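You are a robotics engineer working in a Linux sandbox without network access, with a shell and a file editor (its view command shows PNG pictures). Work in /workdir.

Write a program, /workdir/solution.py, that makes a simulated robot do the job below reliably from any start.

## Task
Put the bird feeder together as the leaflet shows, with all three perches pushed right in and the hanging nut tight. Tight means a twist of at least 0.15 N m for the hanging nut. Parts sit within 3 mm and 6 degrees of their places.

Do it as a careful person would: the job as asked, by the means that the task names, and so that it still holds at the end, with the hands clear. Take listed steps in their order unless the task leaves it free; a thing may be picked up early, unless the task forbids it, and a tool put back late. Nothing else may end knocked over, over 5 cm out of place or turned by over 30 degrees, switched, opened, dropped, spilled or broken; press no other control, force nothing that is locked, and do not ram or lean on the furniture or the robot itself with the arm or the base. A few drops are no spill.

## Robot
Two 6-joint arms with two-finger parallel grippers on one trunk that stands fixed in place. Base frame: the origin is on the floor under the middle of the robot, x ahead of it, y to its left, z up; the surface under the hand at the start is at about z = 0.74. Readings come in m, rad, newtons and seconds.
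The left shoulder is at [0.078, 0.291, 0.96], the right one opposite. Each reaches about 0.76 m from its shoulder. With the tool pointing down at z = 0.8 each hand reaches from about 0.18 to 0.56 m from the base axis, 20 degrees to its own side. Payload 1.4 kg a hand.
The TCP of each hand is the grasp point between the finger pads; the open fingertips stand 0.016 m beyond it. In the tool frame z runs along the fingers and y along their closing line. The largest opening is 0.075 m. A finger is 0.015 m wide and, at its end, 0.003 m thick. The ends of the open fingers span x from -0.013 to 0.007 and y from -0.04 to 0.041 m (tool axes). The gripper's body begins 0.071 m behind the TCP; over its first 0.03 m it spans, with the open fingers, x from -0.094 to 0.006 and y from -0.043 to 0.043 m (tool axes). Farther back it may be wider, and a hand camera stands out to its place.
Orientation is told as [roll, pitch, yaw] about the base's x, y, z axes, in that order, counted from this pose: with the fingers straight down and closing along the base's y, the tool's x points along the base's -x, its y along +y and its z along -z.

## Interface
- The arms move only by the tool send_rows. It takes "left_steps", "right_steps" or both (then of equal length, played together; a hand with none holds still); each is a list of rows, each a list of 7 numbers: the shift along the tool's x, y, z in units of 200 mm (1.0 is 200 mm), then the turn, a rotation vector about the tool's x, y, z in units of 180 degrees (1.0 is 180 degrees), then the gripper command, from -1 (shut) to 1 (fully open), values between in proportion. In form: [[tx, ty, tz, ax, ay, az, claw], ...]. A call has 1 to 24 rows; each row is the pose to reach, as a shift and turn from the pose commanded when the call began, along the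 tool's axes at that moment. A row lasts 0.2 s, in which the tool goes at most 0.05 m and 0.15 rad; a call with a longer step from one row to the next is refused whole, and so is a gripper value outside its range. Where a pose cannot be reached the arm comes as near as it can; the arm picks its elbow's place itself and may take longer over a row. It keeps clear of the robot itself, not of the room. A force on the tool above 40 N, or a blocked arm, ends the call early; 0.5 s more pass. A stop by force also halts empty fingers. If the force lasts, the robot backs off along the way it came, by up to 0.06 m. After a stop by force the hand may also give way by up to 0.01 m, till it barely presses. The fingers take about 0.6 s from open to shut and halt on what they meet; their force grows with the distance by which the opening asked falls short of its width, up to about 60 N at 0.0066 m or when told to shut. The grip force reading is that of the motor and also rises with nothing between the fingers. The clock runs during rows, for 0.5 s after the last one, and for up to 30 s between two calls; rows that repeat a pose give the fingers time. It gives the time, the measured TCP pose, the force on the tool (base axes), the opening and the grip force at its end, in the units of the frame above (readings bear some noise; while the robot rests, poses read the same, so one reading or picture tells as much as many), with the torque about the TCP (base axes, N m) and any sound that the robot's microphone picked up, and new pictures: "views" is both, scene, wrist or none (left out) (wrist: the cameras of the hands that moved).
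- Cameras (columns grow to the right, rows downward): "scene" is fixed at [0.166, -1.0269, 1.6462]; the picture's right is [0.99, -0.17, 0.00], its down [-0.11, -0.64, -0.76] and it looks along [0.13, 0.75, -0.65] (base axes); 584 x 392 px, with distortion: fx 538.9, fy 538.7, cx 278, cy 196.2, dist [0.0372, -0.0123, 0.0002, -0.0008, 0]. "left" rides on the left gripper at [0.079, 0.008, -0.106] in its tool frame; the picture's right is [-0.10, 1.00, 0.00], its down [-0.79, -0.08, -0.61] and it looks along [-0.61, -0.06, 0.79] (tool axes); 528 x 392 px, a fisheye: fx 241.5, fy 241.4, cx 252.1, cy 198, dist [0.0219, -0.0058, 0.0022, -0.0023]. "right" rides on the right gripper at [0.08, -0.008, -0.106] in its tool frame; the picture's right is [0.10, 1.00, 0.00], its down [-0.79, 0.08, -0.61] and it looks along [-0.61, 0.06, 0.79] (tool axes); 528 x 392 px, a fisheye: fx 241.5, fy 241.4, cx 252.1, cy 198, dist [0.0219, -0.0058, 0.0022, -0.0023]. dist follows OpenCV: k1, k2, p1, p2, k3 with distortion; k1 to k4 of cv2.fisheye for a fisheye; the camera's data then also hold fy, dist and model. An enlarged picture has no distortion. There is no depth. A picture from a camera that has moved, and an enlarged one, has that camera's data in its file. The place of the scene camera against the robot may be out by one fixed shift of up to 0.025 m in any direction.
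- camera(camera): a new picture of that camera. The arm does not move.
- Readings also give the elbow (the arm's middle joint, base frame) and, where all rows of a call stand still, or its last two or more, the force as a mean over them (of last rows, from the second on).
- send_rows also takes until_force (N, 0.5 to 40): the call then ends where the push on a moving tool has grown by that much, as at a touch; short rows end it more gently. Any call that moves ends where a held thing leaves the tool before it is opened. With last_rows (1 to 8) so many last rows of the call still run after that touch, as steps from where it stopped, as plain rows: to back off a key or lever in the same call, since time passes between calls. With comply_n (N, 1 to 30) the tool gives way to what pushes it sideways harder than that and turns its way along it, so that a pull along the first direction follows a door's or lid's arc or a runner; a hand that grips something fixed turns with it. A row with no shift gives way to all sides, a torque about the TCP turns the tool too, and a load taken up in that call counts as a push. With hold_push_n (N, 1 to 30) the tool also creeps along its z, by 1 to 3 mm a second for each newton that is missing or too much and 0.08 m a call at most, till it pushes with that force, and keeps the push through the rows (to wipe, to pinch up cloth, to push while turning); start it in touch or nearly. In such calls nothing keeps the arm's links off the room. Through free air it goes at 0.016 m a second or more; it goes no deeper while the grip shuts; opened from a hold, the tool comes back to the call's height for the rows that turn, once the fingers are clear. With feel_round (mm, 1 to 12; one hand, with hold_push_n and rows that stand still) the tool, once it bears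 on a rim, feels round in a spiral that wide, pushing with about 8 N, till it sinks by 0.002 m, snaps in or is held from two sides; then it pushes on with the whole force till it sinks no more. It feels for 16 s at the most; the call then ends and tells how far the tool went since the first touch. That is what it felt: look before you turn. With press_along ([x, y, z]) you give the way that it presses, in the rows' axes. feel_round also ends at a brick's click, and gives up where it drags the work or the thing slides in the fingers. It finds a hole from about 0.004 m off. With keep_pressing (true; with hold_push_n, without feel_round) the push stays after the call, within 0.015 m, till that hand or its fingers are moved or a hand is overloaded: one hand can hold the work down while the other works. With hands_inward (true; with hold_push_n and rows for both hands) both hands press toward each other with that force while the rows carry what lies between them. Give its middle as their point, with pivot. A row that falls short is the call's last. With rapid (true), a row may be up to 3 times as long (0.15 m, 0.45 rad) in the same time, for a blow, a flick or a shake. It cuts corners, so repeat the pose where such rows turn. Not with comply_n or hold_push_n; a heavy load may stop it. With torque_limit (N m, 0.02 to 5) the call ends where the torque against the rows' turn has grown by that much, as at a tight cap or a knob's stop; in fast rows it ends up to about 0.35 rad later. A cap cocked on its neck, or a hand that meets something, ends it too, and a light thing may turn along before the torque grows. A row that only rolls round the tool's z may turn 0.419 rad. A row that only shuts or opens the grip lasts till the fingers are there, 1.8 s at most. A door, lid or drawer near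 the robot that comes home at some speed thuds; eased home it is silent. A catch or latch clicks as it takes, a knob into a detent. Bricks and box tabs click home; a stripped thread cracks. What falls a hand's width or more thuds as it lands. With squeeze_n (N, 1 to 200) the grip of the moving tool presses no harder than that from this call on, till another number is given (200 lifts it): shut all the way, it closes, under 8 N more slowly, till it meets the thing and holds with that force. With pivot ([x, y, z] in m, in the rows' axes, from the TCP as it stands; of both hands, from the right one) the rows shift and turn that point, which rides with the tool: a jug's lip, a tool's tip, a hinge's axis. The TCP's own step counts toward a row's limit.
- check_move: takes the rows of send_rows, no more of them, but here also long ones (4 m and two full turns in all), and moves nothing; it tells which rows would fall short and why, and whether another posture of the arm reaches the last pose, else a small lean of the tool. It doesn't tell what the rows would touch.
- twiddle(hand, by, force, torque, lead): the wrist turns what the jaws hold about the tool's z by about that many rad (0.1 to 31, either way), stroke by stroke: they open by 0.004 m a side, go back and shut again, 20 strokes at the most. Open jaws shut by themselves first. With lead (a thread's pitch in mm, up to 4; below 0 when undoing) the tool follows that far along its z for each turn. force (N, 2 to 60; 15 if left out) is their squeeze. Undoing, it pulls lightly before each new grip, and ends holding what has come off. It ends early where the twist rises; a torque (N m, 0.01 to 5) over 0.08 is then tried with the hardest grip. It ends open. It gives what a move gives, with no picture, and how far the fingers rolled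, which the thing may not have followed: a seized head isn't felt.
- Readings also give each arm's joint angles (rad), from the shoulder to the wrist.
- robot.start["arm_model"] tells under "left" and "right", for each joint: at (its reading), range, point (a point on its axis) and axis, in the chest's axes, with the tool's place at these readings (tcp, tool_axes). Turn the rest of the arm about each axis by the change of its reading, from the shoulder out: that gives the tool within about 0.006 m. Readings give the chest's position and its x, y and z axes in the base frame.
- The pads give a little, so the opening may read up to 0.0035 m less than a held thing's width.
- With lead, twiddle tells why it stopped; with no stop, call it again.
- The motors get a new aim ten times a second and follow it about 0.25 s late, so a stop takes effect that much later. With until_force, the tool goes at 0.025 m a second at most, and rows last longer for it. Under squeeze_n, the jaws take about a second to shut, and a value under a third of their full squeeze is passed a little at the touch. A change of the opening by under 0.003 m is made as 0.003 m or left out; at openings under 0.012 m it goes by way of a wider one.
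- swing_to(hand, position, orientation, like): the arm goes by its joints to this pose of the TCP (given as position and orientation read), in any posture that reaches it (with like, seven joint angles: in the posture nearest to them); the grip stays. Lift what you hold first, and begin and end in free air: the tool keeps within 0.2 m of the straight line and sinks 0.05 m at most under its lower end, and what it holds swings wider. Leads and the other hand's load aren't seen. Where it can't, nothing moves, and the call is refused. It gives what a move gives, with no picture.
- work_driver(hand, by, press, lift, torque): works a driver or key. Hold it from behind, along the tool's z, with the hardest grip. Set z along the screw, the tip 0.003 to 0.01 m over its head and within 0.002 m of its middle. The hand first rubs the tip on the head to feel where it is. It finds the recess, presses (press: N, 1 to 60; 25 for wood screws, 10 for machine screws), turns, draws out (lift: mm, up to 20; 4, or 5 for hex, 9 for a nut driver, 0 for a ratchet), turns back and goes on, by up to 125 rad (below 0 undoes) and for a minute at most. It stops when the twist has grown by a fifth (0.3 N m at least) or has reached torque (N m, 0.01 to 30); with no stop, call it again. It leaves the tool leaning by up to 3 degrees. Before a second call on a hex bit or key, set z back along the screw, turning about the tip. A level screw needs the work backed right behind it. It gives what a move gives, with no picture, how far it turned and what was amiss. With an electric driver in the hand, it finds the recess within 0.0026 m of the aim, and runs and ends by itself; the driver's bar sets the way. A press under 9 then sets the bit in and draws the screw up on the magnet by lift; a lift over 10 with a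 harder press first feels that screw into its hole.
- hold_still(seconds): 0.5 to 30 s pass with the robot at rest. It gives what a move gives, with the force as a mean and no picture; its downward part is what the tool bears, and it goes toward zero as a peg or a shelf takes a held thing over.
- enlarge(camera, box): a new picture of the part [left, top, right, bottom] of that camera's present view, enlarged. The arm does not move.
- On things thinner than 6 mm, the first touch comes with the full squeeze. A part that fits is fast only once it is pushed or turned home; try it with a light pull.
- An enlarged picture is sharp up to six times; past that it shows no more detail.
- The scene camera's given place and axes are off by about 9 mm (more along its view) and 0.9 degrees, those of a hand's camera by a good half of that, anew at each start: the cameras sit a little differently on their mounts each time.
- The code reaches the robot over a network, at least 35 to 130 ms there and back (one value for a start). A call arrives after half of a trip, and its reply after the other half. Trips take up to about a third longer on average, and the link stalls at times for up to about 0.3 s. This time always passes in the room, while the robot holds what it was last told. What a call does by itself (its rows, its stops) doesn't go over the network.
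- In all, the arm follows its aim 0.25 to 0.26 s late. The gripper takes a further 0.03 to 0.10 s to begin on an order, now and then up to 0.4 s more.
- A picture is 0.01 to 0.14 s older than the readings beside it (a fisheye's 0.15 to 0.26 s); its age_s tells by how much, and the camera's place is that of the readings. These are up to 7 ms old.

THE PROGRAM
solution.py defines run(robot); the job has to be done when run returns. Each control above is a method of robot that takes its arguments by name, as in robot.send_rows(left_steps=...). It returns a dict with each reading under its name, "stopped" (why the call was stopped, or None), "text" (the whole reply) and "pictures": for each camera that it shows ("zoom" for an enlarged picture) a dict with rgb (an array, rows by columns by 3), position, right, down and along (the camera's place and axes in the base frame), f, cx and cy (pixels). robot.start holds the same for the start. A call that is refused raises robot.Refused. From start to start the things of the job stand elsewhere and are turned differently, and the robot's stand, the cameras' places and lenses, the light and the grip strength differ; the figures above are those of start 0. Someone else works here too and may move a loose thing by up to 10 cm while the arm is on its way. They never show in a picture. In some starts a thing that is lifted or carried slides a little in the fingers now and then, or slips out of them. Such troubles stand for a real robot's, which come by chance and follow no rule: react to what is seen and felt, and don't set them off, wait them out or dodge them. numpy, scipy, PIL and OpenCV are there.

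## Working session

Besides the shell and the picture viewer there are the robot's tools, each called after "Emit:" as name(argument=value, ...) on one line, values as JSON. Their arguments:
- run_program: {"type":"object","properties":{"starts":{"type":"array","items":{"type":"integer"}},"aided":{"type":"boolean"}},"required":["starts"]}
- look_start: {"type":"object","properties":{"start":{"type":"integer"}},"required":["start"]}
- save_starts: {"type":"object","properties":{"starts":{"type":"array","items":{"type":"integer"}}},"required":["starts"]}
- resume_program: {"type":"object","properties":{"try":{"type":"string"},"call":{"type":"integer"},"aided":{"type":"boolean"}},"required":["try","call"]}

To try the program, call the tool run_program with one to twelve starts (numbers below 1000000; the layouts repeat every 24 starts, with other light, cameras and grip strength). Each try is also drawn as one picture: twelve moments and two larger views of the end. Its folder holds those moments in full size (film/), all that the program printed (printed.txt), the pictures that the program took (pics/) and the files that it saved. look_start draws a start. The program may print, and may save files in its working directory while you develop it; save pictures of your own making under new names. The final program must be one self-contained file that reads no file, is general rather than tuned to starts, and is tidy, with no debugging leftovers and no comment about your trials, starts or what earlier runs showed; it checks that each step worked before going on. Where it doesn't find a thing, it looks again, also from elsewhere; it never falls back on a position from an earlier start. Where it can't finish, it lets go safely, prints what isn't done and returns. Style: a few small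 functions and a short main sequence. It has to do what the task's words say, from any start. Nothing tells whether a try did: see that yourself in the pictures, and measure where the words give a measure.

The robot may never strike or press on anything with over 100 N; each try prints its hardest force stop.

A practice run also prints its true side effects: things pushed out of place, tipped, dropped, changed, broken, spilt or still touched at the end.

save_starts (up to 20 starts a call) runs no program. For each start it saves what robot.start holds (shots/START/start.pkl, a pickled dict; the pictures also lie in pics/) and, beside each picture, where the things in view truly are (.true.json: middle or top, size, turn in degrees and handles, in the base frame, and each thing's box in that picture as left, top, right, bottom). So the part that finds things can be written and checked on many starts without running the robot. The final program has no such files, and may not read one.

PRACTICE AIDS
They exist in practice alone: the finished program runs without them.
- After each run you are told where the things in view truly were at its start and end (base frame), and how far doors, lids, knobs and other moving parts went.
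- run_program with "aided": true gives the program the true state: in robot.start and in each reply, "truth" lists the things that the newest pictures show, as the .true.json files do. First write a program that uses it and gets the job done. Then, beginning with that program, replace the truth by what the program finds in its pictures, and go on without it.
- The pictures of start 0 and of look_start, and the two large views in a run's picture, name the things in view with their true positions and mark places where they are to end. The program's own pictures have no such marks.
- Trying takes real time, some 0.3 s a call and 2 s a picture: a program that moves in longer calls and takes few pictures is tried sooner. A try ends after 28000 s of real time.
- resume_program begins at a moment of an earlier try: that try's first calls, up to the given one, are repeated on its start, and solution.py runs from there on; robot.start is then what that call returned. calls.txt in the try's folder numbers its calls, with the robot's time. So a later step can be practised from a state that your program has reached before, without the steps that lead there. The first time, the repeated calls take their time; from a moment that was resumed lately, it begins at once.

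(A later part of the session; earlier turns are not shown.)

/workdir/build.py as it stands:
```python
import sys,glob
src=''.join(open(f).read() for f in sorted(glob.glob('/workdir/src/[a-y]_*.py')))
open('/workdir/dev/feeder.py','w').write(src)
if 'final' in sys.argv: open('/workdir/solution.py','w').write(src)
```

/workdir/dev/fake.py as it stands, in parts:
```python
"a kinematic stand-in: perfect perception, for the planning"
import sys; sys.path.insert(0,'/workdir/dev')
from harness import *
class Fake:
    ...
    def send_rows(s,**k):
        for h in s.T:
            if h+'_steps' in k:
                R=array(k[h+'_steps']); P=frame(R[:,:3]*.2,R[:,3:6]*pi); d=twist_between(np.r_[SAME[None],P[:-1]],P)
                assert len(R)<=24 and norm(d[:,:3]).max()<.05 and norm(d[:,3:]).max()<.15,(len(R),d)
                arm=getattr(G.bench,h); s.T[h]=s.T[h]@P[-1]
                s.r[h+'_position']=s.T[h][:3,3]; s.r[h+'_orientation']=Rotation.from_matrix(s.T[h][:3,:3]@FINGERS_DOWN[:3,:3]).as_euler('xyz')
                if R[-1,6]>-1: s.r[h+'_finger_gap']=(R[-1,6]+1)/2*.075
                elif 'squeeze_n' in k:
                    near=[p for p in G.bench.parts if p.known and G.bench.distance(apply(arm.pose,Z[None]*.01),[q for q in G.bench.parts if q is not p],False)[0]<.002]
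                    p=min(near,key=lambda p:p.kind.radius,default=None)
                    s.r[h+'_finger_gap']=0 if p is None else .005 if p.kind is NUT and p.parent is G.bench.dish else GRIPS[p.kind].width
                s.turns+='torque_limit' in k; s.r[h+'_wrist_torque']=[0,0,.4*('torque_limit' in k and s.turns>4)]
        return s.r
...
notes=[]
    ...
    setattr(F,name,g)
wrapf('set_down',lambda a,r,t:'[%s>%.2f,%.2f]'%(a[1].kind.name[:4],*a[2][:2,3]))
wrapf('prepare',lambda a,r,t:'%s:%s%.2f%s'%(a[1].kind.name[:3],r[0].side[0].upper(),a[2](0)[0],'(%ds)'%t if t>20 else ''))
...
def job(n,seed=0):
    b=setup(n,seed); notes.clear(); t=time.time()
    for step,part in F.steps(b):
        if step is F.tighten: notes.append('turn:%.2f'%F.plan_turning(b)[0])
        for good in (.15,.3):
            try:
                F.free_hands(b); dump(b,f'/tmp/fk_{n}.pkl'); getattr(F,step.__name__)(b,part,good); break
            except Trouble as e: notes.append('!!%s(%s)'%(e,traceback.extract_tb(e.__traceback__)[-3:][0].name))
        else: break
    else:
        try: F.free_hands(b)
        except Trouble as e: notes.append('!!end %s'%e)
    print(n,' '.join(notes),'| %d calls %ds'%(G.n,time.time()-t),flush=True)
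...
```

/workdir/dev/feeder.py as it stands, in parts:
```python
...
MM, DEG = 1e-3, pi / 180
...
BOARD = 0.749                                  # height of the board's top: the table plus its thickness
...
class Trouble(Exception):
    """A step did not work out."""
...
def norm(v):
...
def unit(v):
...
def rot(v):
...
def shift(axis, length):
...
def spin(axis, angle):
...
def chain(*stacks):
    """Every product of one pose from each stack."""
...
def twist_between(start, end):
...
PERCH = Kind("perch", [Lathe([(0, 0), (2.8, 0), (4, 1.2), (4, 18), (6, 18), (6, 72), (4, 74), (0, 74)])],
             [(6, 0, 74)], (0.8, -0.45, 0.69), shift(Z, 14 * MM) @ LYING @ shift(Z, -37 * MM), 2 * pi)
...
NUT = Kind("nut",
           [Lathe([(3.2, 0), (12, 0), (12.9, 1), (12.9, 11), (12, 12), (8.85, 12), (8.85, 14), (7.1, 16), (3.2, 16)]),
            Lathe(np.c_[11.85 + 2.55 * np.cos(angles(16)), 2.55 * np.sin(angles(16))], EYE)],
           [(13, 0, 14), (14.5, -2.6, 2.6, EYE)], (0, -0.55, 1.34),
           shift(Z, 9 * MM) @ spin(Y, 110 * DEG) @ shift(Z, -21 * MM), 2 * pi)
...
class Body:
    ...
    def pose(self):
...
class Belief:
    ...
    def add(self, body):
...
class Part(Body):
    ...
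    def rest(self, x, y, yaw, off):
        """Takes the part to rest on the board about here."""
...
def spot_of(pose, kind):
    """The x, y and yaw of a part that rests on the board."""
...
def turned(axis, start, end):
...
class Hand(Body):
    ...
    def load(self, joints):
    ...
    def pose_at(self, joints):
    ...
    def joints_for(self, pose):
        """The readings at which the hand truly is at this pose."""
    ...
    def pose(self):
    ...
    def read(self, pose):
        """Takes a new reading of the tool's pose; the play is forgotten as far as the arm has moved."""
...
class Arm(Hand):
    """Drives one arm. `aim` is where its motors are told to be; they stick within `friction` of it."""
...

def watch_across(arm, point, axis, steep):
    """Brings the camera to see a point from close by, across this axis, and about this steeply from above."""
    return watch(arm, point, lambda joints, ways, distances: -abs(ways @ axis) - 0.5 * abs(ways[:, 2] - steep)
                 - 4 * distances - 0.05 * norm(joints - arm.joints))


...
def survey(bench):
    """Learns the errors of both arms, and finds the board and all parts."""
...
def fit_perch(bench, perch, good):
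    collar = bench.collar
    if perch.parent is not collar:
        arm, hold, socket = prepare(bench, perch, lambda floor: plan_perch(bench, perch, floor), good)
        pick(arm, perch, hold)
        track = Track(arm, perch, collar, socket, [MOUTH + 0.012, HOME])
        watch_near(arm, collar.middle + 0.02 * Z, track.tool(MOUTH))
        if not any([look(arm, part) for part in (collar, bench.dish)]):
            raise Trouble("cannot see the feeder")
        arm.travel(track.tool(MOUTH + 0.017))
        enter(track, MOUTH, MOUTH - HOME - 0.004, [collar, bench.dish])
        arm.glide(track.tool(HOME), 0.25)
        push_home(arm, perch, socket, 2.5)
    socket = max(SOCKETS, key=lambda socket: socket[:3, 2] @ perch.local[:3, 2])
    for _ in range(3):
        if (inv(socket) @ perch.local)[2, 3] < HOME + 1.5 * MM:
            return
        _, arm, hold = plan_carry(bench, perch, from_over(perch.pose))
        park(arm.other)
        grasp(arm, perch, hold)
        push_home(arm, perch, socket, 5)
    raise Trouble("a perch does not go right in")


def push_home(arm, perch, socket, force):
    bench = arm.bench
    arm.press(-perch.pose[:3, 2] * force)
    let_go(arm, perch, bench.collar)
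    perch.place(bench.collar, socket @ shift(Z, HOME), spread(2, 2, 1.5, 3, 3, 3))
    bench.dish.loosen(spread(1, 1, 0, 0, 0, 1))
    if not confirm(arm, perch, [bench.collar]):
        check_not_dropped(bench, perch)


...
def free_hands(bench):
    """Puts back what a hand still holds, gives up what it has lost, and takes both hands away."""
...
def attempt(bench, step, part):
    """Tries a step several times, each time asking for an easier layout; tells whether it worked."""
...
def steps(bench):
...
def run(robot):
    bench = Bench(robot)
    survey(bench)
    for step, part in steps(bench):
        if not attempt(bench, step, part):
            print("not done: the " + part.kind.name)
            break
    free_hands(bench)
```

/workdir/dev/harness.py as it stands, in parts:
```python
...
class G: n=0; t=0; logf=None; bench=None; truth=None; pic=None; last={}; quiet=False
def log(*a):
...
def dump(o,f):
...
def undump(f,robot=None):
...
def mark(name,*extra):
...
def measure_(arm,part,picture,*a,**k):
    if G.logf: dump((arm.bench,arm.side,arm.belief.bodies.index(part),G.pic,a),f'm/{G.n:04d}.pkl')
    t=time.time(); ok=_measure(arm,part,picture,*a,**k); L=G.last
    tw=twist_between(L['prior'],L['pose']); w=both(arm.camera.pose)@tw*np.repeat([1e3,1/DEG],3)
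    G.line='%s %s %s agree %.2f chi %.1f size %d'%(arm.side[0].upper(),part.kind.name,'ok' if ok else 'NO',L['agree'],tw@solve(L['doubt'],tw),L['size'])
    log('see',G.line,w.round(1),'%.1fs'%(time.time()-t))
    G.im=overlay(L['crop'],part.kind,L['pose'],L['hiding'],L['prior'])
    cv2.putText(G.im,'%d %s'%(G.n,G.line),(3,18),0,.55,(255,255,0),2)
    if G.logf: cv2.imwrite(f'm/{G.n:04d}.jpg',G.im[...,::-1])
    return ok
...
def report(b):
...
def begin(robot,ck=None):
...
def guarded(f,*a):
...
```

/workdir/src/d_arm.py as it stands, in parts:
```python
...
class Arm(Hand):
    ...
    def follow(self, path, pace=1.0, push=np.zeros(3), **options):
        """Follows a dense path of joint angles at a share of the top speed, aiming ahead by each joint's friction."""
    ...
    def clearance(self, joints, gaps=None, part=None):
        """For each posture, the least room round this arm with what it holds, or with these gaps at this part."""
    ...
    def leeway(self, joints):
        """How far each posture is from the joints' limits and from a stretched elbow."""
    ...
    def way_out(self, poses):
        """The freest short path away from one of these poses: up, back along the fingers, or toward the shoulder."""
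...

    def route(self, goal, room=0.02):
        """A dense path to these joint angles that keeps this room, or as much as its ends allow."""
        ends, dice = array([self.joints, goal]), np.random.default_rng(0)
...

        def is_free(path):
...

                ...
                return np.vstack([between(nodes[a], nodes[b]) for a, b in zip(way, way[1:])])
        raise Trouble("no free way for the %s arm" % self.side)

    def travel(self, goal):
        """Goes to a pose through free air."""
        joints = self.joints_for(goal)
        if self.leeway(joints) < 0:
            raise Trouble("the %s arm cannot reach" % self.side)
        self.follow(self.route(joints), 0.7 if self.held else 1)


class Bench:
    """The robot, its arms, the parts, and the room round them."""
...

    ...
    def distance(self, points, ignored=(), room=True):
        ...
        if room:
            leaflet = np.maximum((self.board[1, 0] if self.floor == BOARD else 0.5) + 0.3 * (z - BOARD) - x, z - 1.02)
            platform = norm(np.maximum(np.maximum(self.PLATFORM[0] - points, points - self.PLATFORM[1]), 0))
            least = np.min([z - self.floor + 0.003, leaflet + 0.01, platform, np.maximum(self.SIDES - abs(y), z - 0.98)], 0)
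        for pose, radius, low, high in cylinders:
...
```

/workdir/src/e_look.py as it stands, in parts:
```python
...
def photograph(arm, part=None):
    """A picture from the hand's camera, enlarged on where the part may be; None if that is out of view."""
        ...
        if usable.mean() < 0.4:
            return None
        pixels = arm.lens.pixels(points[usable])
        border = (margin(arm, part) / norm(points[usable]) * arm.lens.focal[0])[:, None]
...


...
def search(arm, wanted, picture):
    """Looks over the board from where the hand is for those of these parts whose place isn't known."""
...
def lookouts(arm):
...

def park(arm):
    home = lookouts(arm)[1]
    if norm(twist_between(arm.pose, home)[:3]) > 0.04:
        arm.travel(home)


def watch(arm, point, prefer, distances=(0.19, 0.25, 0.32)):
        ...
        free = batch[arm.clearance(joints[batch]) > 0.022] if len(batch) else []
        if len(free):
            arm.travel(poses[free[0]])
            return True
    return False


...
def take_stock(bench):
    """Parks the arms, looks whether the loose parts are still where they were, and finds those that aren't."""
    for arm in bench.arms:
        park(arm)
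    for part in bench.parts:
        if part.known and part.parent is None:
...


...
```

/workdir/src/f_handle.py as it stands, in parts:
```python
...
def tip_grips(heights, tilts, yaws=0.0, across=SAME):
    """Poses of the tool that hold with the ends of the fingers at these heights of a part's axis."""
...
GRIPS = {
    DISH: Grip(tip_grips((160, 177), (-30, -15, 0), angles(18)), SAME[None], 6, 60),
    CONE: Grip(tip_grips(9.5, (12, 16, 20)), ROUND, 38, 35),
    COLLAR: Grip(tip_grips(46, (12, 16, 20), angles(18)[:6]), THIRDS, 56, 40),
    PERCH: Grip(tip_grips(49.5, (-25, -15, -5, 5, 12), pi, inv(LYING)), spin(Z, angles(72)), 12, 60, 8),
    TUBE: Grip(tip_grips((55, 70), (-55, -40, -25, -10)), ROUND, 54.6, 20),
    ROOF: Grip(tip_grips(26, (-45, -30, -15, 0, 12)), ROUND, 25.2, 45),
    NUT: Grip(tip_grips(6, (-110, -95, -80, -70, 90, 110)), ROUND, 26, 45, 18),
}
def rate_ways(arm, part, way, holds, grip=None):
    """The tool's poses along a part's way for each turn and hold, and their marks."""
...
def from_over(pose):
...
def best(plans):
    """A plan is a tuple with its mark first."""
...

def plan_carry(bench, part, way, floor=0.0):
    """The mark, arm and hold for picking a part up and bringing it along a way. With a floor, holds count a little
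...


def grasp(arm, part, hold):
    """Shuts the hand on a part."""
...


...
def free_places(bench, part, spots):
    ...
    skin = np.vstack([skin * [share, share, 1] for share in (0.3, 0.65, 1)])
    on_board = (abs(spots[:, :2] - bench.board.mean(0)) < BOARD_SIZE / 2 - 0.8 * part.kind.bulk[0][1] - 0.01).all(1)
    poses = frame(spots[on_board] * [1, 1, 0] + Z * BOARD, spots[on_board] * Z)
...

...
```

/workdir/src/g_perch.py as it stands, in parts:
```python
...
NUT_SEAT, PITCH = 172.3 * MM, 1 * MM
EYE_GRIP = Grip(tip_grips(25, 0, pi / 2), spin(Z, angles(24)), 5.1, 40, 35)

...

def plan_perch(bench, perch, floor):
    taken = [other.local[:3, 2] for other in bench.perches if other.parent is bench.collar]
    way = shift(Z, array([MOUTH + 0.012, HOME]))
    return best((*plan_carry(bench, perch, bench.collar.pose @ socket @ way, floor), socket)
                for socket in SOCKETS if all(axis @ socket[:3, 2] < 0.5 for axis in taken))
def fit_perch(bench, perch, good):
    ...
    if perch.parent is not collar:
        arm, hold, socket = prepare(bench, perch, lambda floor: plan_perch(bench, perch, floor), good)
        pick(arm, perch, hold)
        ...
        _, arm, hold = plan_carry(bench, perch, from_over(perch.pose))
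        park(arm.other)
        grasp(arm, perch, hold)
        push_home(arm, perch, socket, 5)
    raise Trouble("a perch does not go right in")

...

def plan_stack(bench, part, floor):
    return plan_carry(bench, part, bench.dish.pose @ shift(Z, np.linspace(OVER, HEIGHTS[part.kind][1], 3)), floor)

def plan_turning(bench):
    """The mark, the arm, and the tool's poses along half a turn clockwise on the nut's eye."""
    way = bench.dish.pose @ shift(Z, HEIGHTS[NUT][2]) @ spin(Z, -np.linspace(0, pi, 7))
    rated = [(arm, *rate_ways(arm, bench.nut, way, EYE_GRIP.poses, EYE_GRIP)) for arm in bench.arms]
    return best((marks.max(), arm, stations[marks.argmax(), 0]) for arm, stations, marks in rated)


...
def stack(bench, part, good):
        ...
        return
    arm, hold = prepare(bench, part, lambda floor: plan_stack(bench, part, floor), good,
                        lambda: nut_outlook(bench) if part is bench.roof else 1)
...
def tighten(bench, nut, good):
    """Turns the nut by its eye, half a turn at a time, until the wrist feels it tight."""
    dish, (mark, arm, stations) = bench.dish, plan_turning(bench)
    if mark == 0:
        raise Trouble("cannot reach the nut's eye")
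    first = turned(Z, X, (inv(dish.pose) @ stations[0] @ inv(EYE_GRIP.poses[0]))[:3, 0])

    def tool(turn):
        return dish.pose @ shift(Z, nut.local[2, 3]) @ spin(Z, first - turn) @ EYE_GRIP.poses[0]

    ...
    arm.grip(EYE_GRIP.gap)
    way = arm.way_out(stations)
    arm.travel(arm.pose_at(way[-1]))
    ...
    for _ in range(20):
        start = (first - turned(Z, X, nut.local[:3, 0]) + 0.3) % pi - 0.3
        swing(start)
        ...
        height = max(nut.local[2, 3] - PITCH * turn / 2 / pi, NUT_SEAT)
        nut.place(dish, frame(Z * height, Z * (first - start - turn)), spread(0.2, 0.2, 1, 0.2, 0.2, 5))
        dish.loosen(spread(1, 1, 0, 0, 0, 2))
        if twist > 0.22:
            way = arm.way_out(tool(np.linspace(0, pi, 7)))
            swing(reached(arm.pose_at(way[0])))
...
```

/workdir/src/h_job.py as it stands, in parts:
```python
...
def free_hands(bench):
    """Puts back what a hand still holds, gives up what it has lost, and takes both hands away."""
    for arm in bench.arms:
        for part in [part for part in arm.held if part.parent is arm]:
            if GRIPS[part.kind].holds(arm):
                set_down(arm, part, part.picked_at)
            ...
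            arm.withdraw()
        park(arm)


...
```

```bash
cd /workdir; cat > /tmp/e.py <<'EOF'
import sys; sys.path.insert(0,'dev'); from ed import *
sub('src/d_arm.py','''        raise Trouble("no free way for the %s arm" % self.side)
''','''        return None
''','''keeps this room, or as much as its ends allow."""''','''keeps this room, or as much as its ends allow; or None."""''',
'''        joints = self.joints_for(goal)
        if self.leeway(joints) < 0:
            raise Trouble("the %s arm cannot reach" % self.side)
        self.follow(self.route(joints), 0.7 if self.held else 1)
''','''        if not self.try_travel(goal):
            raise Trouble("no free way for the %s arm" % self.side)

    def try_travel(self, goal):
        joints = self.joints_for(goal)
        path = self.route(joints) if self.leeway(joints) > 0 else None
        if path is not None:
            self.follow(path, 0.7 if self.held else 1)
        return path is not None
''')
sub('src/e_look.py','''        if len(free):
            arm.travel(poses[free[0]])
            return True
''','''        if len(free) and arm.try_travel(poses[free[0]]):
            return True
''','''            park(arm.other)
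            arm.travel(pose)
            search(arm, wanted, photograph(arm))
''','''            park(arm.other)
            arm.try_travel(pose)
            search(arm, wanted, photograph(arm))
''')
sub('src/f_handle.py','- 0.8 * part.kind.bulk[0][1] - 0.01)','- 0.6 * part.kind.bulk[0][1] - 0.015)')
sub('src/g_perch.py','tip_grips(25, 0, pi / 2)','tip_grips(25, (0, -10), pi / 2)',
'''    """The mark, the arm, and the tool's poses along half a turn clockwise on the nut's eye."""''','''    """The mark, the arm, and the tool's pose against the nut at the start of half a turn clockwise."""''',
'''    rated = [(arm, *rate_ways(arm, bench.nut, way, EYE_GRIP.poses, EYE_GRIP)) for arm in bench.arms]
    return best((marks.max(), arm, stations[marks.argmax(), 0]) for arm, stations, marks in rated)
''','''    rated = [(rate_ways(arm, bench.nut, way, EYE_GRIP.poses, EYE_GRIP)[1], arm) for arm in bench.arms]
    return best((marks.max(), arm, chain(EYE_GRIP.turns, EYE_GRIP.poses)[marks.argmax()]) for marks, arm in rated)
''','(mark, arm, stations) = bench.dish','(mark, arm, first) = bench.dish',
'''    first = turned(Z, X, (inv(dish.pose) @ stations[0] @ inv(EYE_GRIP.poses[0]))[:3, 0])
''','','spin(Z, first - turn) @ EYE_GRIP.poses[0]','spin(Z, -turn) @ first','arm.way_out(stations)','arm.way_out(tool(np.linspace(0, pi, 7)))',
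'(first - turned(Z, X, nut.local[:3, 0]) + 0.3) % pi - 0.3','(turned(Z, nut.local[:3, 0], first[:3, 1]) + 0.3) % pi - 0.3',
'Z * (first - start - turn))','Z * (turned(Z, X, first[:3, 1]) - start - turn))')
sub('dev/fake.py',"        if step is F.tighten: notes.append('turn:%.2f'%F.plan_turning(b)[0])\n",'',"F.free_hands(b); dump(","F.free_hands(b); notes.extend(['turn:%.2f'%F.plan_turning(b)[0]] if step is F.tighten else []); dump(")
EOF
python3 /tmp/e.py && python3 build.py; export OMP_NUM_THREADS=1 OPENBLAS_NUM_THREADS=1; (timeout 570 python3 dev/fake.py 9 0 1 2 3 4 5 6 8 10 11 12 > /tmp/f1.txt 2>&1 &  timeout 570 python3 dev/fake.py 7 13 14 15 16 17 18 19 20 21 22 23 > /tmp/f2.txt 2>&1; wait); cat /tmp/f1.txt /tmp/f2.txt
```

```text
9 con:L0.50 col:L0.57 per:R0.29 per:L0.29 [dish>0.44,0.04] per:R0.29 tub:L1.00 [dish>0.27,-0.04] roo:R0.75(24s) [nut>0.27,0.17] nut:L0.44 turn:0.72 | 245 calls 61s
0 con:L0.52 col:L0.65 per:R0.23 per:L0.22 [dish>0.43,0.04] per:R0.29 tub:L1.00 [dish>0.28,-0.01] roo:R0.75(24s) nut:R0.37 turn:0.69 | 244 calls 49s
1 con:L0.21 [dish>0.33,0.33] col:L0.59 per:L0.15 [dish>0.35,0.15] per:R0.29(33s) [dish>0.35,0.14] per:R0.29 tub:L1.00 roo:L0.75 nut:R0.26 turn:0.64 | 259 calls 64s
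2 con:L0.48 col:L0.18 per:R0.46 per:L0.31 [dish>0.33,-0.02] per:R0.46 tub:L1.00 roo:R0.75 [nut>0.47,-0.37] nut:R0.44 turn:0.57 | 246 calls 32s
3 con:L0.43 !!no free way for the right arm(lower) [cone>0.36,0.27] con:L0.43 !!no free way for the right arm(lower) | 51 calls 7s
4 con:L0.32 col:L0.44 per:R0.29 per:L0.29 [dish>0.44,0.17] per:R0.29 tub:L1.00 roo:R0.69 nut:R0.40 turn:0.64 | 222 calls 21s
5 [dish>0.29,-0.00] !!there is no room or reach for the cone(stack) !!there is no room or reach for the cone(stack) | 16 calls 102s
6 con:R0.52 col:L0.21 per:R0.45 per:L0.28 [dish>0.43,0.02] per:R0.46 tub:L1.00 [dish>0.35,-0.06] roo:R0.75(20s) [nut>0.52,-0.25] nut:R0.45 turn:0.78 | 245 calls 58s
8 con:L0.42 col:L0.26 per:L0.29 per:R0.29 [dish>0.45,-0.17] per:R0.29 tub:L1.00 roo:R0.75 [nut>0.29,0.08] nut:L0.49 turn:0.68 | 235 calls 40s
10 con:L0.52 col:L0.58 per:R0.34 per:L0.31 [dish>0.34,0.08] per:R0.34 tub:L1.00 roo:R0.71 nut:R0.44 turn:0.77 | 216 calls 23s
11 con:L0.41 [dish>0.36,0.24] col:L0.65 per:R0.29 per:R0.29 per:L0.23 tub:L1.00 roo:L0.75 nut:R0.49 turn:0.79 | 216 calls 17s
12 con:R0.52 col:L0.49 per:R0.29 per:L0.28 [dish>0.40,-0.09] per:R0.29 tub:L1.00 roo:R0.75 !!there is no room or reach for the nut(stack) !!there is no room or reach for the nut(stack) | 171 calls 82s
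7 [dish>0.45,0.28] con:L0.52 col:L0.37 per:R0.31 per:R0.27 [dish>0.47,-0.00] per:R0.46 tub:L1.00 [dish>0.43,0.22] roo:L0.58 [nut>0.55,-0.38] nut:R0.49 turn:0.52 | 270 calls 40s
13 con:R0.36 [dish>0.38,0.20] col:L0.67 per:R0.41 per:R0.22 [dish>0.42,0.04] per:R0.46(20s) tub:L1.00 [dish>0.40,-0.07] roo:R0.69 [nut>0.39,0.07] nut:R0.45 turn:0.57 | 255 calls 58s
14 con:L0.20 [dish>0.43,0.13] col:L0.46 per:R0.45 per:L0.34 [dish>0.44,0.06] per:R0.45 tub:L1.00 [dish>0.38,0.19] roo:R0.69 nut:R0.44 turn:0.41 | 255 calls 38s
15 con:L0.52 col:L0.22 per:R0.22 per:R0.20 [dish>0.43,0.08] per:R0.22 tub:L1.00 !!no free way for the left arm(g) [dish>0.43,0.08] !!no free way for the left arm(g) | 166 calls 85s
16 con:L0.52 col:L0.32 per:L0.21 [dish>0.24,0.17] per:L0.22(25s) !!no free way for the left arm(g) [dish>0.24,0.17] !!no free way for the left arm(g) | 131 calls 63s
17 con:L0.45 col:L0.43 per:L0.22 per:R0.22 [dish>0.42,0.19] per:R0.22 tub:L1.00 roo:L0.69 nut:R0.49 turn:0.53 | 222 calls 21s
18 con:L0.23 [dish>0.35,0.18] col:L0.58 per:R0.45 per:L0.21 [dish>0.36,0.11] per:R0.45 !!no free way for the left arm(free_hands) !!no free way for the left arm(free_hands) | 151 calls 31s
19 con:L0.29 [dish>0.45,0.24] col:L0.60 per:L0.42 per:R0.31 [dish>0.45,0.07] per:R0.46 tub:L1.00 [dish>0.38,-0.06] roo:R0.24 nut:R0.45 turn:0.61 | 246 calls 44s
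20 con:L0.52 col:L0.65 per:L0.19 [dish>0.25,0.13] per:L0.22(25s) [dish>0.28,0.02] per:R0.22 tub:L1.00 roo:R0.75 [nut>0.42,-0.25] nut:R0.45 turn:0.79 | 249 calls 63s
21 con:L0.52 !!no free way for the right arm(lower) [cone>0.38,0.28] con:L0.52 !!no free way for the right arm(lower) | 53 calls 7s
22 con:R0.49 col:L0.33 per:L0.28 per:R0.22 [dish>0.41,-0.16] per:R0.29 tub:L1.00 roo:R0.75 [nut>0.30,0.07] nut:L0.49 turn:0.57 | 229 calls 40s
23 [dish>0.40,-0.01] con:L0.42 col:L0.26 per:R0.29 per:R0.25 [dish>0.49,-0.07] per:R0.46 tub:L1.00 [dish>0.40,-0.06] roo:R0.71 [nut>0.51,-0.17] nut:R0.44 turn:0.61 | 261 calls 52s
```

```bash
cd /workdir; cat > /tmp/e.py <<'EOF'
import sys; sys.path.insert(0,'dev'); from ed import *
D='src/d_arm.py'
cut(D,'    def route(self','    def travel(self','''    def levelled(self, joints, ups, heights=None):
        """These postures with the tool leant so that these directions in it point up, and at these heights."""
        poses = self.pose_at(joints)
        poses[:, :3, :3] = rot(np.cross((poses[:, :3, :3] @ ups[..., None])[..., 0], Z)) @ poses[:, :3, :3]
        if heights is not None:
            poses[:, 2, 3] = heights
        return self.joints_for(poses)

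    def route(self, goal, room, scatter):
        """A dense path to these joint angles that keeps this room, or as much as its ends allow; or None.
        What is held stays level if it is to end so."""
        ends, dice = array([self.joints, goal]), np.random.default_rng(0)
        tips, tight = self.pose_at(ends), self.clearance(ends) - 0.002
        level = self.held and norm(tips[0, 2, :3] - tips[1, 2, :3]) < 0.2

        def is_free(path):
            away = cdist(self.pose_at(path)[:, :3, 3], tips[:, :3, 3])
            return self.clearance(path) >= np.minimum((tight + 0.15 * away).min(1), room)

        def between(a, b):
            path = np.linspace(a, b, int(abs(a - b).max() / 0.025) + 2)
            rows = np.linspace(*self.pose_at(array([a, b]))[:, 2], len(path))
            return self.levelled(path, unit(rows[:, :3]), rows[:, 3]) if level else path

        def is_open(a, b):
            path = between(a, b)
            return self.leeway(path).min() > min(self.leeway(ends).min() - 0.01, 0.02) and is_free(path).all()

        if is_open(*ends):
            return between(*ends)
        mixed = ends[0] + dice.uniform(0, 1, (600, 6)) * (ends[1] - ends[0]) + dice.normal(0, scatter, (600, 6))
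        for _ in range(2 * bool(level)):
            mixed = self.levelled(mixed[self.leeway(mixed) > 0], tips[0, 2, :3])
        nodes = np.vstack([self.joints_for(chain(shift(Z, 0.015 * np.arange(1, 9) ** 1.33), tips)), mixed])
        nodes = nodes[self.leeway(nodes) > 0.04]
        nodes = np.vstack([ends, nodes[is_free(nodes)][:90]])
        cost, proven = cdist(nodes, nodes) + 0.2, set()
        for _ in range(400):
            before, way = dijkstra(cost, indices=0, return_predecessors=True)[1], [1]
            while before[way[0]] >= 0:
                way.insert(0, before[way[0]])
            if len(way) == 1:
                break
            for a, b in set(zip(way, way[1:])) - proven:
                if not is_open(nodes[a], nodes[b]):
                    cost[a, b] = cost[b, a] = 0
                    break
                proven.add((a, b))
            else:
                return np.vstack([between(nodes[a], nodes[b]) for a, b in zip(way, way[1:])])
        return None

''')
cut(D,'    def try_travel(','class Bench','''    def try_travel(self, goal):
        joints = self.joints_for(goal)
        for room, scatter in ((0.02, 0.3), (0.015, 0.6), (0.01, 0.2)) * int(self.leeway(joints) > 0):
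            path = self.route(joints, room, scatter)
            if path is not None:
                self.follow(path, 0.7 if self.held else 1)
                return True
        return False


''')
sub('src/e_look.py','''def park(arm):
    home = lookouts(arm)[1]
    if norm(twist_between(arm.pose, home)[:3]) > 0.04:
        arm.travel(home)
''','''def park(*arms):
    """Takes arms to their side, as far as the way is free; twice, as one may first be in the other's way."""
    for arm in arms * len(arms):
        home = lookouts(arm)[1]
        if abs(arm.joints - arm.joints_for(home)).max() > 0.15:
            arm.try_travel(home)
''','''    for arm in bench.arms:
        park(arm)
    for part in bench.parts:''','''    for part in bench.parts:''','"""Parks the arms, looks whether','"""Looks whether')
sub('src/h_job.py','''        park(arm)
''','''    park(*bench.arms)
''')
sub('src/f_handle.py','tip_grips(9.5, (12, 16, 20))','np.vstack([tip_grips(9.5, (12, 16, 20)), tip_grips(11, (-10, -25))])','tip_grips(46, (12, 16, 20),','tip_grips(46, (-30, 12, 16, 20),')
EOF
python3 /tmp/e.py && python3 build.py; cat > /tmp/t.py <<'EOF'
import sys; sys.path.insert(0,'/workdir/dev')
from fake import *
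b=undump('/tmp/fk_12.pkl'); G.bench=b; a=b.right
print(b.board,b.dish.pose[:3,3],spot_of(b.nut.pose,NUT),a.values[a.OFFSETS]/DEG)
print(rate_ways(a,b.nut,from_over(b.nut.pose),GRIPS[NUT].poses)[1].max(0),[rate_ways(a,b.nut,b.dish.pose@shift(Z,array([.189,.178])),GRIPS[NUT].poses)[1].max(0) for a in b.arms])
holds=tip_grips(6,(-130,-120,-110,-95,-80,-70,-60,70,80,90,100,110,120,130,140))
for x,y in((.35,-.3),(.53,-.42),(.59,-.46),(.59,-.25)):
  print(x,y)
  for yaw in range(-180,180,30):
    b.nut.rest(x,y,yaw*DEG,1); print('%5d '%yaw,''.join('%d'%min(9,np.ceil(10*v)) for v in rate_ways(a,b.nut,from_over(b.nut.pose),holds)[1].max(0)).replace('0','.'),end='\n' if yaw in(-90,30,150) else '')
EOF
python3 /tmp/t.py
```

```text
[[ 0.22 -0.46]
 [ 0.56  0.38]] [ 0.4  -0.09  0.75] [ 0.53 -0.42 -0.58] [-0.31 -0.66 -0.05  3.   -0.02  1.24]
[0. 0. 0. 0. 0. 0.] [array([0.  , 0.25, 0.56, 0.52, 0.  , 0.  ]), array([0.  , 0.  , 0.56, 0.52, 0.  , 0.  ])]
0.35 -0.3
 -180  .......99999996 -150  .......45677776 -120  ...............  -90  ...............
  -60  77777......4677  -30  354............    0  ...............   30  ...............
   60  99993.....37997   90  76666..56666642  120  2344....1345442  150  .......67887776
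0.53 -0.42
 -180  .......99...... -150  .......923..... -120  .2691...634....  -90  9996.....39997.
  -60  955............  -30  95.............    0  94.............   30  95............1
   60  .55......35993.   90  ..991..999993..  120  .......9834....  150  .......913.....
0.59 -0.46
 -180  ............... -150  ............... -120  ...............  -90  ...............
  -60  ...............  -30  ...............    0  ...............   30  ...............
   60  ...............   90  ...............  120  ...............  150  ...............
0.59 -0.25
 -180  ............... -150  ............... -120  ...............  -90  ...............
  -60  ...............  -30  ...............    0  ...............   30  ...............
   60  ...............   90  ...............  120  ...............  150  ...............
```

```bash
cd /workdir; cat > /tmp/e.py <<'EOF'
import sys; sys.path.insert(0,'dev'); from ed import *
F='src/f_handle.py'
sub(F,'(-110, -95, -80, -70, 90, 110)','(-130, -110, -95, -80, -70, 70, 90, 110, 130)')
cut(F,'def plan_carry(','def grasp(','''def plan_carry(bench, part, way, detour=0.0):
    """The mark, arm and hold for picking a part up and bringing it along a way. A hold that can only be taken
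    after the part has been moved counts with the share `detour`."""
    plans, holds = [], GRIPS[part.kind].poses
    ends = [rate_ways(arm, part, way, holds)[1].max(0) for arm in bench.arms]
    for arm, marks in zip(bench.arms, array(ends)):
        if marks.any():
            marks[marks > 0] *= rate_ways(arm, part, from_over(part.pose), holds[marks > 0])[1].max(0)
        plans.append((marks.max(), arm, holds[marks.argmax()]))
    if detour * np.max(ends) > best(plans)[0]:
        lifted = max(rate_ways(arm, part, from_over(part.pose), holds)[1].max() for arm in bench.arms)
        plans.append((detour * np.max(ends) * lifted ** 0.3, None, None))
    return best(plans)


''')
sub('src/g_perch.py','def plan_perch(bench, perch, floor)','def plan_perch(bench, perch, detour)','@ way, floor)','@ way, detour)','lambda floor: plan_perch(bench, perch, floor)','lambda detour: plan_perch(bench, perch, detour)',
'def plan_stack(bench, part, floor)','def plan_stack(bench, part, detour)','3)), floor)','3)), detour)','lambda floor: plan_stack(bench, part, floor)','lambda detour: plan_stack(bench, part, detour)')
EOF
python3 /tmp/e.py && python3 build.py; export OMP_NUM_THREADS=1 OPENBLAS_NUM_THREADS=1; (timeout 570 python3 dev/fake.py 3 5 12 15 > /tmp/f1.txt 2>&1 &  timeout 570 python3 dev/fake.py 16 18 21 1 7 9 > /tmp/f2.txt 2>&1; wait); cat /tmp/f1.txt /tmp/f2.txt
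```

```text
3 con:L0.43 [dish>0.39,0.25] col:L0.61 per:R0.45 per:L0.37 [dish>0.38,0.04] per:R0.46 tub:L1.00 roo:R0.71 [nut>0.49,-0.24] nut:R0.45 turn:0.31 | 248 calls 52s
5 !!there is no room or reach for the cone(stack) !!there is no room or reach for the cone(stack) | 2 calls 147s
12 con:R0.52 col:L0.49 per:R0.29 per:L0.28 [dish>0.40,-0.09] per:R0.29 tub:L1.00 roo:R0.75 [nut>0.37,-0.23] nut:R0.45 turn:0.68 | 231 calls 39s
15 con:L0.52 col:L0.22 per:R0.22 per:R0.20 [dish>0.43,0.08] per:R0.22(21s) tub:L1.00 [dish>0.23,-0.05] roo:R0.75(38s) nut:R0.34 turn:1.00 | 239 calls 69s
16 con:L0.52 col:L0.32 per:L0.21 [dish>0.24,0.17] per:L0.22(44s) [dish>0.40,0.15] per:R0.22(28s) tub:L1.00 roo:L0.71 [nut>0.35,-0.10] nut:R0.45 turn:0.81 | 248 calls 98s
18 con:L0.23 [dish>0.35,0.18] col:L0.58 per:R0.45 per:L0.21 [dish>0.36,0.11] per:R0.45 tub:L1.00 roo:L0.75 [nut>0.29,-0.02] nut:R0.45 turn:0.62 | 256 calls 55s
21 con:L0.52 col:L0.53 per:L0.45 per:R0.41 per:R0.32 tub:L1.00 roo:R0.55 [nut>0.52,-0.27] nut:R0.44 turn:0.45 | 221 calls 32s
1 con:L0.21 [dish>0.33,0.33] col:L0.59 per:L0.15 [dish>0.35,0.15] per:R0.29(29s) [dish>0.35,0.14] per:R0.29 tub:L1.00 roo:L0.75 nut:R0.26 turn:0.64 | 259 calls 66s
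7 [dish>0.45,0.28] con:L0.52 col:L0.37 per:R0.31 per:R0.27 [dish>0.47,-0.00] per:R0.46 tub:L1.00 [dish>0.43,0.22] roo:L0.58 [nut>0.55,-0.38] nut:R0.49 turn:0.52 | 270 calls 47s
9 con:L0.50 col:L0.57 per:R0.29 per:L0.29 [dish>0.44,0.04] per:R0.29 tub:L1.00 [dish>0.27,-0.04] roo:R0.75(26s) nut:R0.40 turn:0.72 | 222 calls 51s
```

```bash
cd /workdir; cat > /tmp/t.py <<'EOF'
import sys; sys.path.insert(0,'/workdir/dev')
from fake import *
b=undump('/tmp/fk_5.pkl'); G.bench=b; a=b.left
print(b.board,b.cone.pose[:3,3],a.values[a.OFFSETS]/DEG)
st=from_over(b.cone.pose)@(ROUND[:,None]@GRIPS[CONE].poses)[:,:,None]
q=a.joints_for(st.reshape(-1,4,4)).reshape(18,5,2,6); lw=a.leeway(q).min(-1)
for h in range(5):
    k=np.argsort(-lw[:,h])[:4]; print(h,k*20,lw[k,h],a.clearance(np.nan_to_num(q[k,h,1]),[.06,.038],b.cone)*1e3,a.clearance(np.nan_to_num(q[k,h,0]),[.06,.038],b.cone)*1e3)
print(open('/workdir/shots/5/pics/000_scene.true.json').read()[:1500].replace('\n','').replace(' ','')[:600])
EOF
python3 /tmp/t.py
```

```text
[[ 0.22 -0.4 ]
 [ 0.56  0.44]] [0.54 0.24 0.75] [-0.4  -0.66 -0.12  1.26  1.14  0.27]
0 [  0 160 180  20] [0.46 0.37 0.36 0.22] [-44.65  -5.61 -34.08 -15.56] [-31.15   7.89 -20.58  -2.06]
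1 [  0 160 180  20] [0.46 0.4  0.33 0.24] [-47.19  -3.96 -35.22 -13.69] [-33.69   9.54 -21.72  -0.19]
2 [  0 160 180  20] [0.45 0.42 0.3  0.26] [-49.96  -3.9  -36.63 -12.2 ] [-36.46   9.6  -23.13   1.3 ]
3 [300 240 280 260] [0.49 0.49 0.49 0.49] [-41.52 -40.25 -42.03 -41.58] [-28.02 -26.75 -28.53 -28.08]
4 [260 280 240 300] [1.05 1.04 1.   0.95] [ -4.38  -0.65 -12.49 -10.81] [ 9.12 12.85  1.01  2.69]
{"time_s":0.0,"things":[{"name":"feederdish","centre":[0.429,0.022,0.84],"size":[0.146,0.146,0.182],"yaw":-77.0,"tilt":0,"foot_top_z":[0.749,0.931],"box":[187,117,253,205]},{"name":"seedcone","centre":[0.539,0.238,0.762],"size":[0.038,0.036,0.027],"yaw":87.0,"tilt":0,"foot_top_z":[0.749,0.776],"box":[133,243,155,263]},{"name":"portcollar","centre":[0.327,0.385,0.778],"size":[0.091,0.079,0.059],"yaw":-99.0,"tilt":0,"foot_top_z":[0.749,0.808],"box":[212,296,268,351]},{"name":"perch","centre":[0.318,-0.155,0.763],"size":[0.012,0.012,0.074],"yaw":-90.0,"tilt":90,"foot_top_z":[0.757,0.769],"box":[2
```

View /workdir/shots/5/pics/000_scene.png

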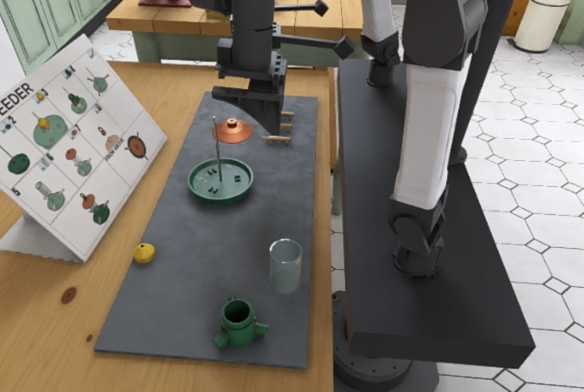

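```bash
cd /workdir; cat > /tmp/t.py <<'EOF'
import json,glob,numpy as np
for s in range(24):
    T={}
    for f in sorted(glob.glob(f'shots/{s}/pics/*.true.json')):
        for t in json.load(open(f))['things']: T.setdefault(t['name'].split()[-1],[]).append(t)
    p=max(T['perch'],key=lambda t:t['centre'][1])['centre']; bx,by=p[0]+.069,p[1]+.172
    if 'leaflet' in T:
        L=T['leaflet'][0]; print(s,np.round([L['centre'][0]-bx-.17,L['centre'][1]-by,L['centre'][2]],3),L['size'],L.get('yaw'),L.get('tilt'),L['foot_top_z'],'| far gap',{k:round(bx+.17-T[k][0]['centre'][0],3) for k in('cone','collar','tube','roof','nut','dish') if bx+.17-T[k][0]['centre'][0]<.06},T['dish'][0]['foot_top_z'][0])
EOF
python3 /tmp/t.py
```

```text
4 [0.136 0.053 0.873] [0.42, 0.193, 0.265] -88.0 0 [0.74, 1.005] | far gap {'roof': 0.051} 0.749
9 [0.163 0.093 0.873] [0.42, 0.193, 0.265] -103.0 0 [0.74, 1.005] | far gap {} 0.749
11 [ 0.142 -0.063  0.873] [0.42, 0.193, 0.265] -95.0 0 [0.74, 1.005] | far gap {'collar': 0.046} 0.749
15 [ 0.153 -0.031  0.873] [0.42, 0.193, 0.265] -79.0 0 [0.74, 1.005] | far gap {} 0.749
16 [0.143 0.057 0.873] [0.42, 0.193, 0.265] -96.0 0 [0.74, 1.005] | far gap {'collar': 0.053, 'roof': 0.055} 0.749
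17 [0.143 0.011 0.873] [0.42, 0.193, 0.265] -87.0 0 [0.74, 1.005] | far gap {} 0.749
20 [ 0.162 -0.003  0.873] [0.42, 0.193, 0.265] -95.0 0 [0.74, 1.005] | far gap {} 0.749
22 [0.134 0.096 0.873] [0.42, 0.193, 0.265] -87.0 0 [0.74, 1.005] | far gap {} 0.749
```

```bash
cd /workdir; cat > /tmp/e.py <<'EOF'
import sys; sys.path.insert(0,'dev'); from ed import *
sub('src/d_arm.py','''            leaflet = np.maximum((self.board[1, 0] if self.floor == BOARD else 0.5) + 0.3 * (z - BOARD) - x, z - 1.02)
''','''            far_edge = self.board[1, 0] if self.floor == BOARD else 0.5
            leaflet = np.maximum(0.9 * (far_edge + 0.015 - x) + 0.43 * (z - BOARD), z - 1.01)
''','leaflet + 0.01, platform','leaflet, platform')
EOF
python3 /tmp/e.py && python3 build.py; export OMP_NUM_THREADS=1 OPENBLAS_NUM_THREADS=1; (timeout 1500 python3 dev/fake.py 5 24 25 26 27 28 29 30 31 32 33 34 35 > /tmp/f1.txt 2>&1 &  timeout 1500 python3 dev/fake.py 36 37 38 39 40 41 42 43 44 45 46 47 > /tmp/f2.txt 2>&1; wait); cat /tmp/f1.txt /tmp/f2.txt
```

```text
Still running in the background as job /tmp/bash_jobs.1000/aa0c2a5fac1c (pid 6735).
```

```bash
cd /workdir; cat > dev/full.py <<'EOF'
import sys; sys.path.insert(0,'/workdir/dev')
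from harness import *
import harness
def truth(b):
    if not G.truth: return
    b.robot.camera(camera='scene'); T=G.truth; d=next((t for t in T if t['name']=='feeder dish'),None)
    if d: log('   truth',[(t['name'].split()[-1][:4],round(1e3*np.hypot(*np.subtract(t['centre'],d['centre'])[:2])),round(1e3*t['foot_top_z'][0]-749),t.get('tilt')) for t in T if np.hypot(*np.subtract(t['centre'],d['centre'])[:2])<.08 and 'board' not in t['name']])
def trace(name,fmt=lambda *a:''):
    f=getattr(F,name)
    def g(*a,**k):
        log('>',name,fmt(*a)); return f(*a,**k)
    g.__name__=name; setattr(F,name,g)
trace('set_down',lambda a,p,g:'%s %s %s'%(a.side,p.kind.name,g[:2,3])); trace('grasp',lambda a,p,h:'%s %s'%(a.side,p.kind.name)); trace('enter'); trace('sweep',lambda b,w:[p.kind.name for p in w if not p.known]); trace('let_go'); trace('check_not_dropped'); trace('watch_across'); trace('confirm'); trace('push_home',lambda a,p,s,f:f)
_prep=F.prepare
def prep(b,part,plan,*a):
    t=time.time(); r=_prep(b,part,plan,*a); log('> plan',part.kind.name,r[0].side,'%.2f'%plan(0)[0],'%ds'%(time.time()-t)); return r
F.prepare=prep
_send=F.Arm.send
def send(self,aims,loaded,**k):
    r=_send(self,aims,loaded,**k); f=G.reply[self.side+'_force']
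    if 'torque_limit' in k or norm(f)>14: log('   force',self.side[0],f,self.torque)
    return r
F.Arm.send=send
def say(s):
    log('!!',s); print(G.n,s)
    e=sys.exc_info()[2]
    if e: log('   at',[(x.name,x.lineno) for x in traceback.extract_tb(e) if 'feeder' in x.filename])
F.print=say; G.moves=False
_att=F.attempt
def att(b,step,part):
    k=[s[1] is part and s[0] is step for s in F.steps(b)].index(True); mark('s%d'%k); r=_att(b,step,part); truth(b)
    if part.kind is PERCH and part.parent is b.collar: log('   perch out',[(1e3*norm(p.local[:2,3])-30).round(1) for p in b.perches if p.parent is b.collar])
    return r
F.attempt=att
def job(b,first,last):
    if first<0: F.survey(b); report(b)
    for step,part in F.steps(b)[max(first,0):last]:
        if not F.attempt(b,step,part): say('not done: '+part.kind.name); break
    F.free_hands(b); mark('end')
def main(robot,ck=None,last=None):
    t=time.time(); b=begin(robot,ck and glob.glob('/workdir/runs/%s*/ck_s%d.pkl'%ck)[0]); guarded(job,b,ck[1] if ck else -1,last); log('END %ds'%(time.time()-t))
EOF
cat > solution.py <<'EOF'
import sys; sys.path.insert(0,'/workdir/dev')
import full
def run(robot): full.main(robot)
EOF
sleep 200; cat /tmp/f1.txt /tmp/f2.txt
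```

```text
5 [dish>0.29,-0.00] !!no free way for the left arm(g) [cone>0.54,0.24] !!no free way for the left arm(g) | 35 calls 78s
0 con:L0.52 col:L0.68 per:R0.23 per:L0.22 [dish>0.47,0.19] per:R0.29 tub:L1.00 roo:L0.39 nut:R0.49 turn:0.38 | 218 calls 25s
1 con:L0.45 col:L0.42 per:R0.29 per:L0.29 [dish>0.42,0.15] per:R0.29 tub:L1.00 roo:L0.75 nut:R0.42 turn:0.68 | 220 calls 34s
2 con:L0.52 col:L0.48 per:R0.46 per:L0.31 [dish>0.33,-0.05] per:R0.46 tub:L1.00 roo:R0.75 nut:R0.41 turn:0.96 | 230 calls 22s
3 con:L0.39 [dish>0.37,0.22] col:L0.59 per:R0.45 per:L0.37 [dish>0.38,0.00] per:R0.46 tub:L1.00 roo:R0.71 [nut>0.49,-0.25] nut:R0.45 turn:0.14 | 246 calls 55s
4 con:L0.32 col:L0.43 per:R0.29 per:L0.29 [dish>0.46,0.06] per:R0.29 tub:R1.00 [dish>0.28,-0.02] roo:R0.75(27s) nut:R0.38 turn:0.69 | 232 calls 52s
5 [cone>0.33,-0.08] con:R0.39(54s) col:L0.51 per:L0.29 per:R0.29 [dish>0.46,-0.00] per:R0.29 tub:L1.00 [dish>0.32,-0.01] roo:R0.75(32s) nut:R0.45 turn:0.69 | 246 calls 112s
6 con:R0.47 [dish>0.36,0.12] col:L0.59 per:R0.45 per:L0.29 [dish>0.34,0.06] per:R0.46 tub:L1.00 roo:R0.71 [nut>0.54,-0.26] nut:R0.45 turn:0.70 | 258 calls 50s
7 con:L0.15 [dish>0.43,0.27] col:L0.68 per:R0.34 per:R0.18 [dish>0.46,-0.05] per:R0.46 tub:L1.00 [dish>0.43,0.09] roo:R0.69 [nut>0.56,-0.36] nut:R0.45 turn:0.63 | 263 calls 54s
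8 con:L0.37 [dish>0.32,0.15] col:L0.62 per:L0.29 per:R0.29 [dish>0.43,-0.24] per:R0.29 tub:L0.61 roo:R0.75 [nut>0.29,0.12] nut:L0.49 turn:0.96 | 246 calls 53s
9 con:L0.42 col:L0.59 per:R0.29 per:L0.29 [dish>0.37,0.01] per:R0.29 tub:L1.00 [dish>0.27,-0.05] roo:R0.75(26s) nut:R0.40 turn:0.86 | 224 calls 51s
10 con:L0.52 col:L0.56 per:R0.34 per:L0.31 [dish>0.31,0.10] per:R0.34 tub:L1.00 roo:R0.71 nut:R0.44 turn:0.85 | 217 calls 25s
11 con:L0.49 [dish>0.37,0.29] col:L0.66 per:L0.24 per:L0.20 [dish>0.46,0.04] per:L0.29 tub:L1.00 [dish>0.28,0.24] roo:L0.75(25s) nut:R0.49 turn:0.83 | 249 calls 61s
12 con:R0.52 col:L0.37 per:R0.29 per:L0.28 [dish>0.47,0.19] per:R0.29 tub:L1.00 [dish>0.34,-0.06] roo:R0.75(31s) [nut>0.49,-0.20] nut:R0.45 turn:0.93 | 256 calls 71s
13 con:R0.38 [dish>0.38,0.06] col:L0.53 per:R0.46 per:R0.18 [dish>0.42,0.02] per:R0.46(22s) tub:L1.00 [dish>0.38,-0.02] roo:R0.69 [nut>0.54,-0.23] nut:R0.45 turn:0.51 | 254 calls 63s
14 con:L0.35 col:L0.33 per:R0.45 per:L0.34 [dish>0.41,0.11] per:R0.45 tub:L1.00 roo:R0.69 nut:R0.36 turn:0.67 | 222 calls 23s
15 con:L0.52 col:L0.30 per:R0.22 per:R0.19 [dish>0.44,0.07] per:R0.22(21s) tub:L1.00 roo:R0.71 nut:R0.45 turn:0.25 | 214 calls 31s
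16 con:L0.49 col:L0.47 [dish>0.24,0.26] per:L0.22(49s) [dish>0.26,0.23] per:L0.22(33s) [dish>0.41,0.14] per:R0.22(23s) tub:L1.00 roo:L0.71 [nut>0.33,-0.09] nut:R0.45 turn:0.35 | 254 calls 131s
17 con:L0.52 col:L0.56 per:L0.22 per:R0.22 [dish>0.42,0.18] per:R0.22 tub:L1.00 roo:L0.69 nut:R0.49 turn:0.85 | 230 calls 31s
18 con:L0.16 [dish>0.35,0.18] col:L0.47 per:R0.45 per:L0.21 [dish>0.37,0.11] per:R0.45 tub:L1.00 roo:L0.75 nut:R0.17 turn:0.44 | 237 calls 37s
19 con:L0.32 [dish>0.45,0.24] col:L0.60 per:L0.42 per:L0.35 [dish>0.47,0.07] per:R0.46 tub:L1.00 [dish>0.35,0.10] roo:R0.66 nut:R0.45 turn:0.76 | 243 calls 50s
20 con:L0.52 col:L0.58 per:L0.16 [dish>0.25,0.13] per:L0.22(30s) [dish>0.40,0.12] per:R0.22(22s) tub:L1.00 roo:L0.71 nut:R0.31 turn:0.58 | 237 calls 60s
21 con:L0.46 col:L0.20 per:L0.45 per:R0.41 per:R0.31 tub:L1.00 [dish>0.34,-0.02] roo:R0.71 [nut>0.48,-0.12] nut:R0.44 turn:0.51 | 237 calls 39s
22 con:R0.51 col:L0.41 per:L0.28 per:R0.22 [dish>0.42,0.01] per:R0.29(20s) tub:L1.00 [dish>0.31,-0.07] roo:R0.75(31s) nut:R0.38 turn:0.80 | 225 calls 61s
23 [dish>0.38,-0.00] con:L0.49 col:L0.29 per:R0.45 per:R0.43 [dish>0.51,-0.13] per:R0.45(20s) tub:L1.00 [dish>0.38,-0.06] roo:R0.71 nut:R0.39 turn:0.52 | 250 calls 61s
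```

```bash
cd /workdir; cat > /tmp/t.py <<'EOF'
import sys; sys.path.insert(0,'/workdir/dev')
from fake import *
tt=F.Arm.try_travel
def t2(self,goal):
    r=tt(self,goal)
    if not r:
        q=self.joints_for(goal); print('fail',self.side,self.joints,q,self.leeway(q),self.clearance(array([self.joints,q])),self.pose[:3,3],goal[:3,3],self.pose[2,:3],goal[2,:3]); raise SystemExit
    return r
F.Arm.try_travel=t2
job(5)
EOF
timeout 500 python3 /tmp/t.py
```

```text
fail left [0.2  0.85 1.4  0.63 1.92 0.96] [ 0.64  1.    1.14  1.43  1.52 -3.08] -1.0232099833086217 [0.02 0.02] [0.54 0.23 0.79] [0.4  0.05 0.79] [-0.42  0.   -0.91] [-0.42 -0.   -0.91]
```

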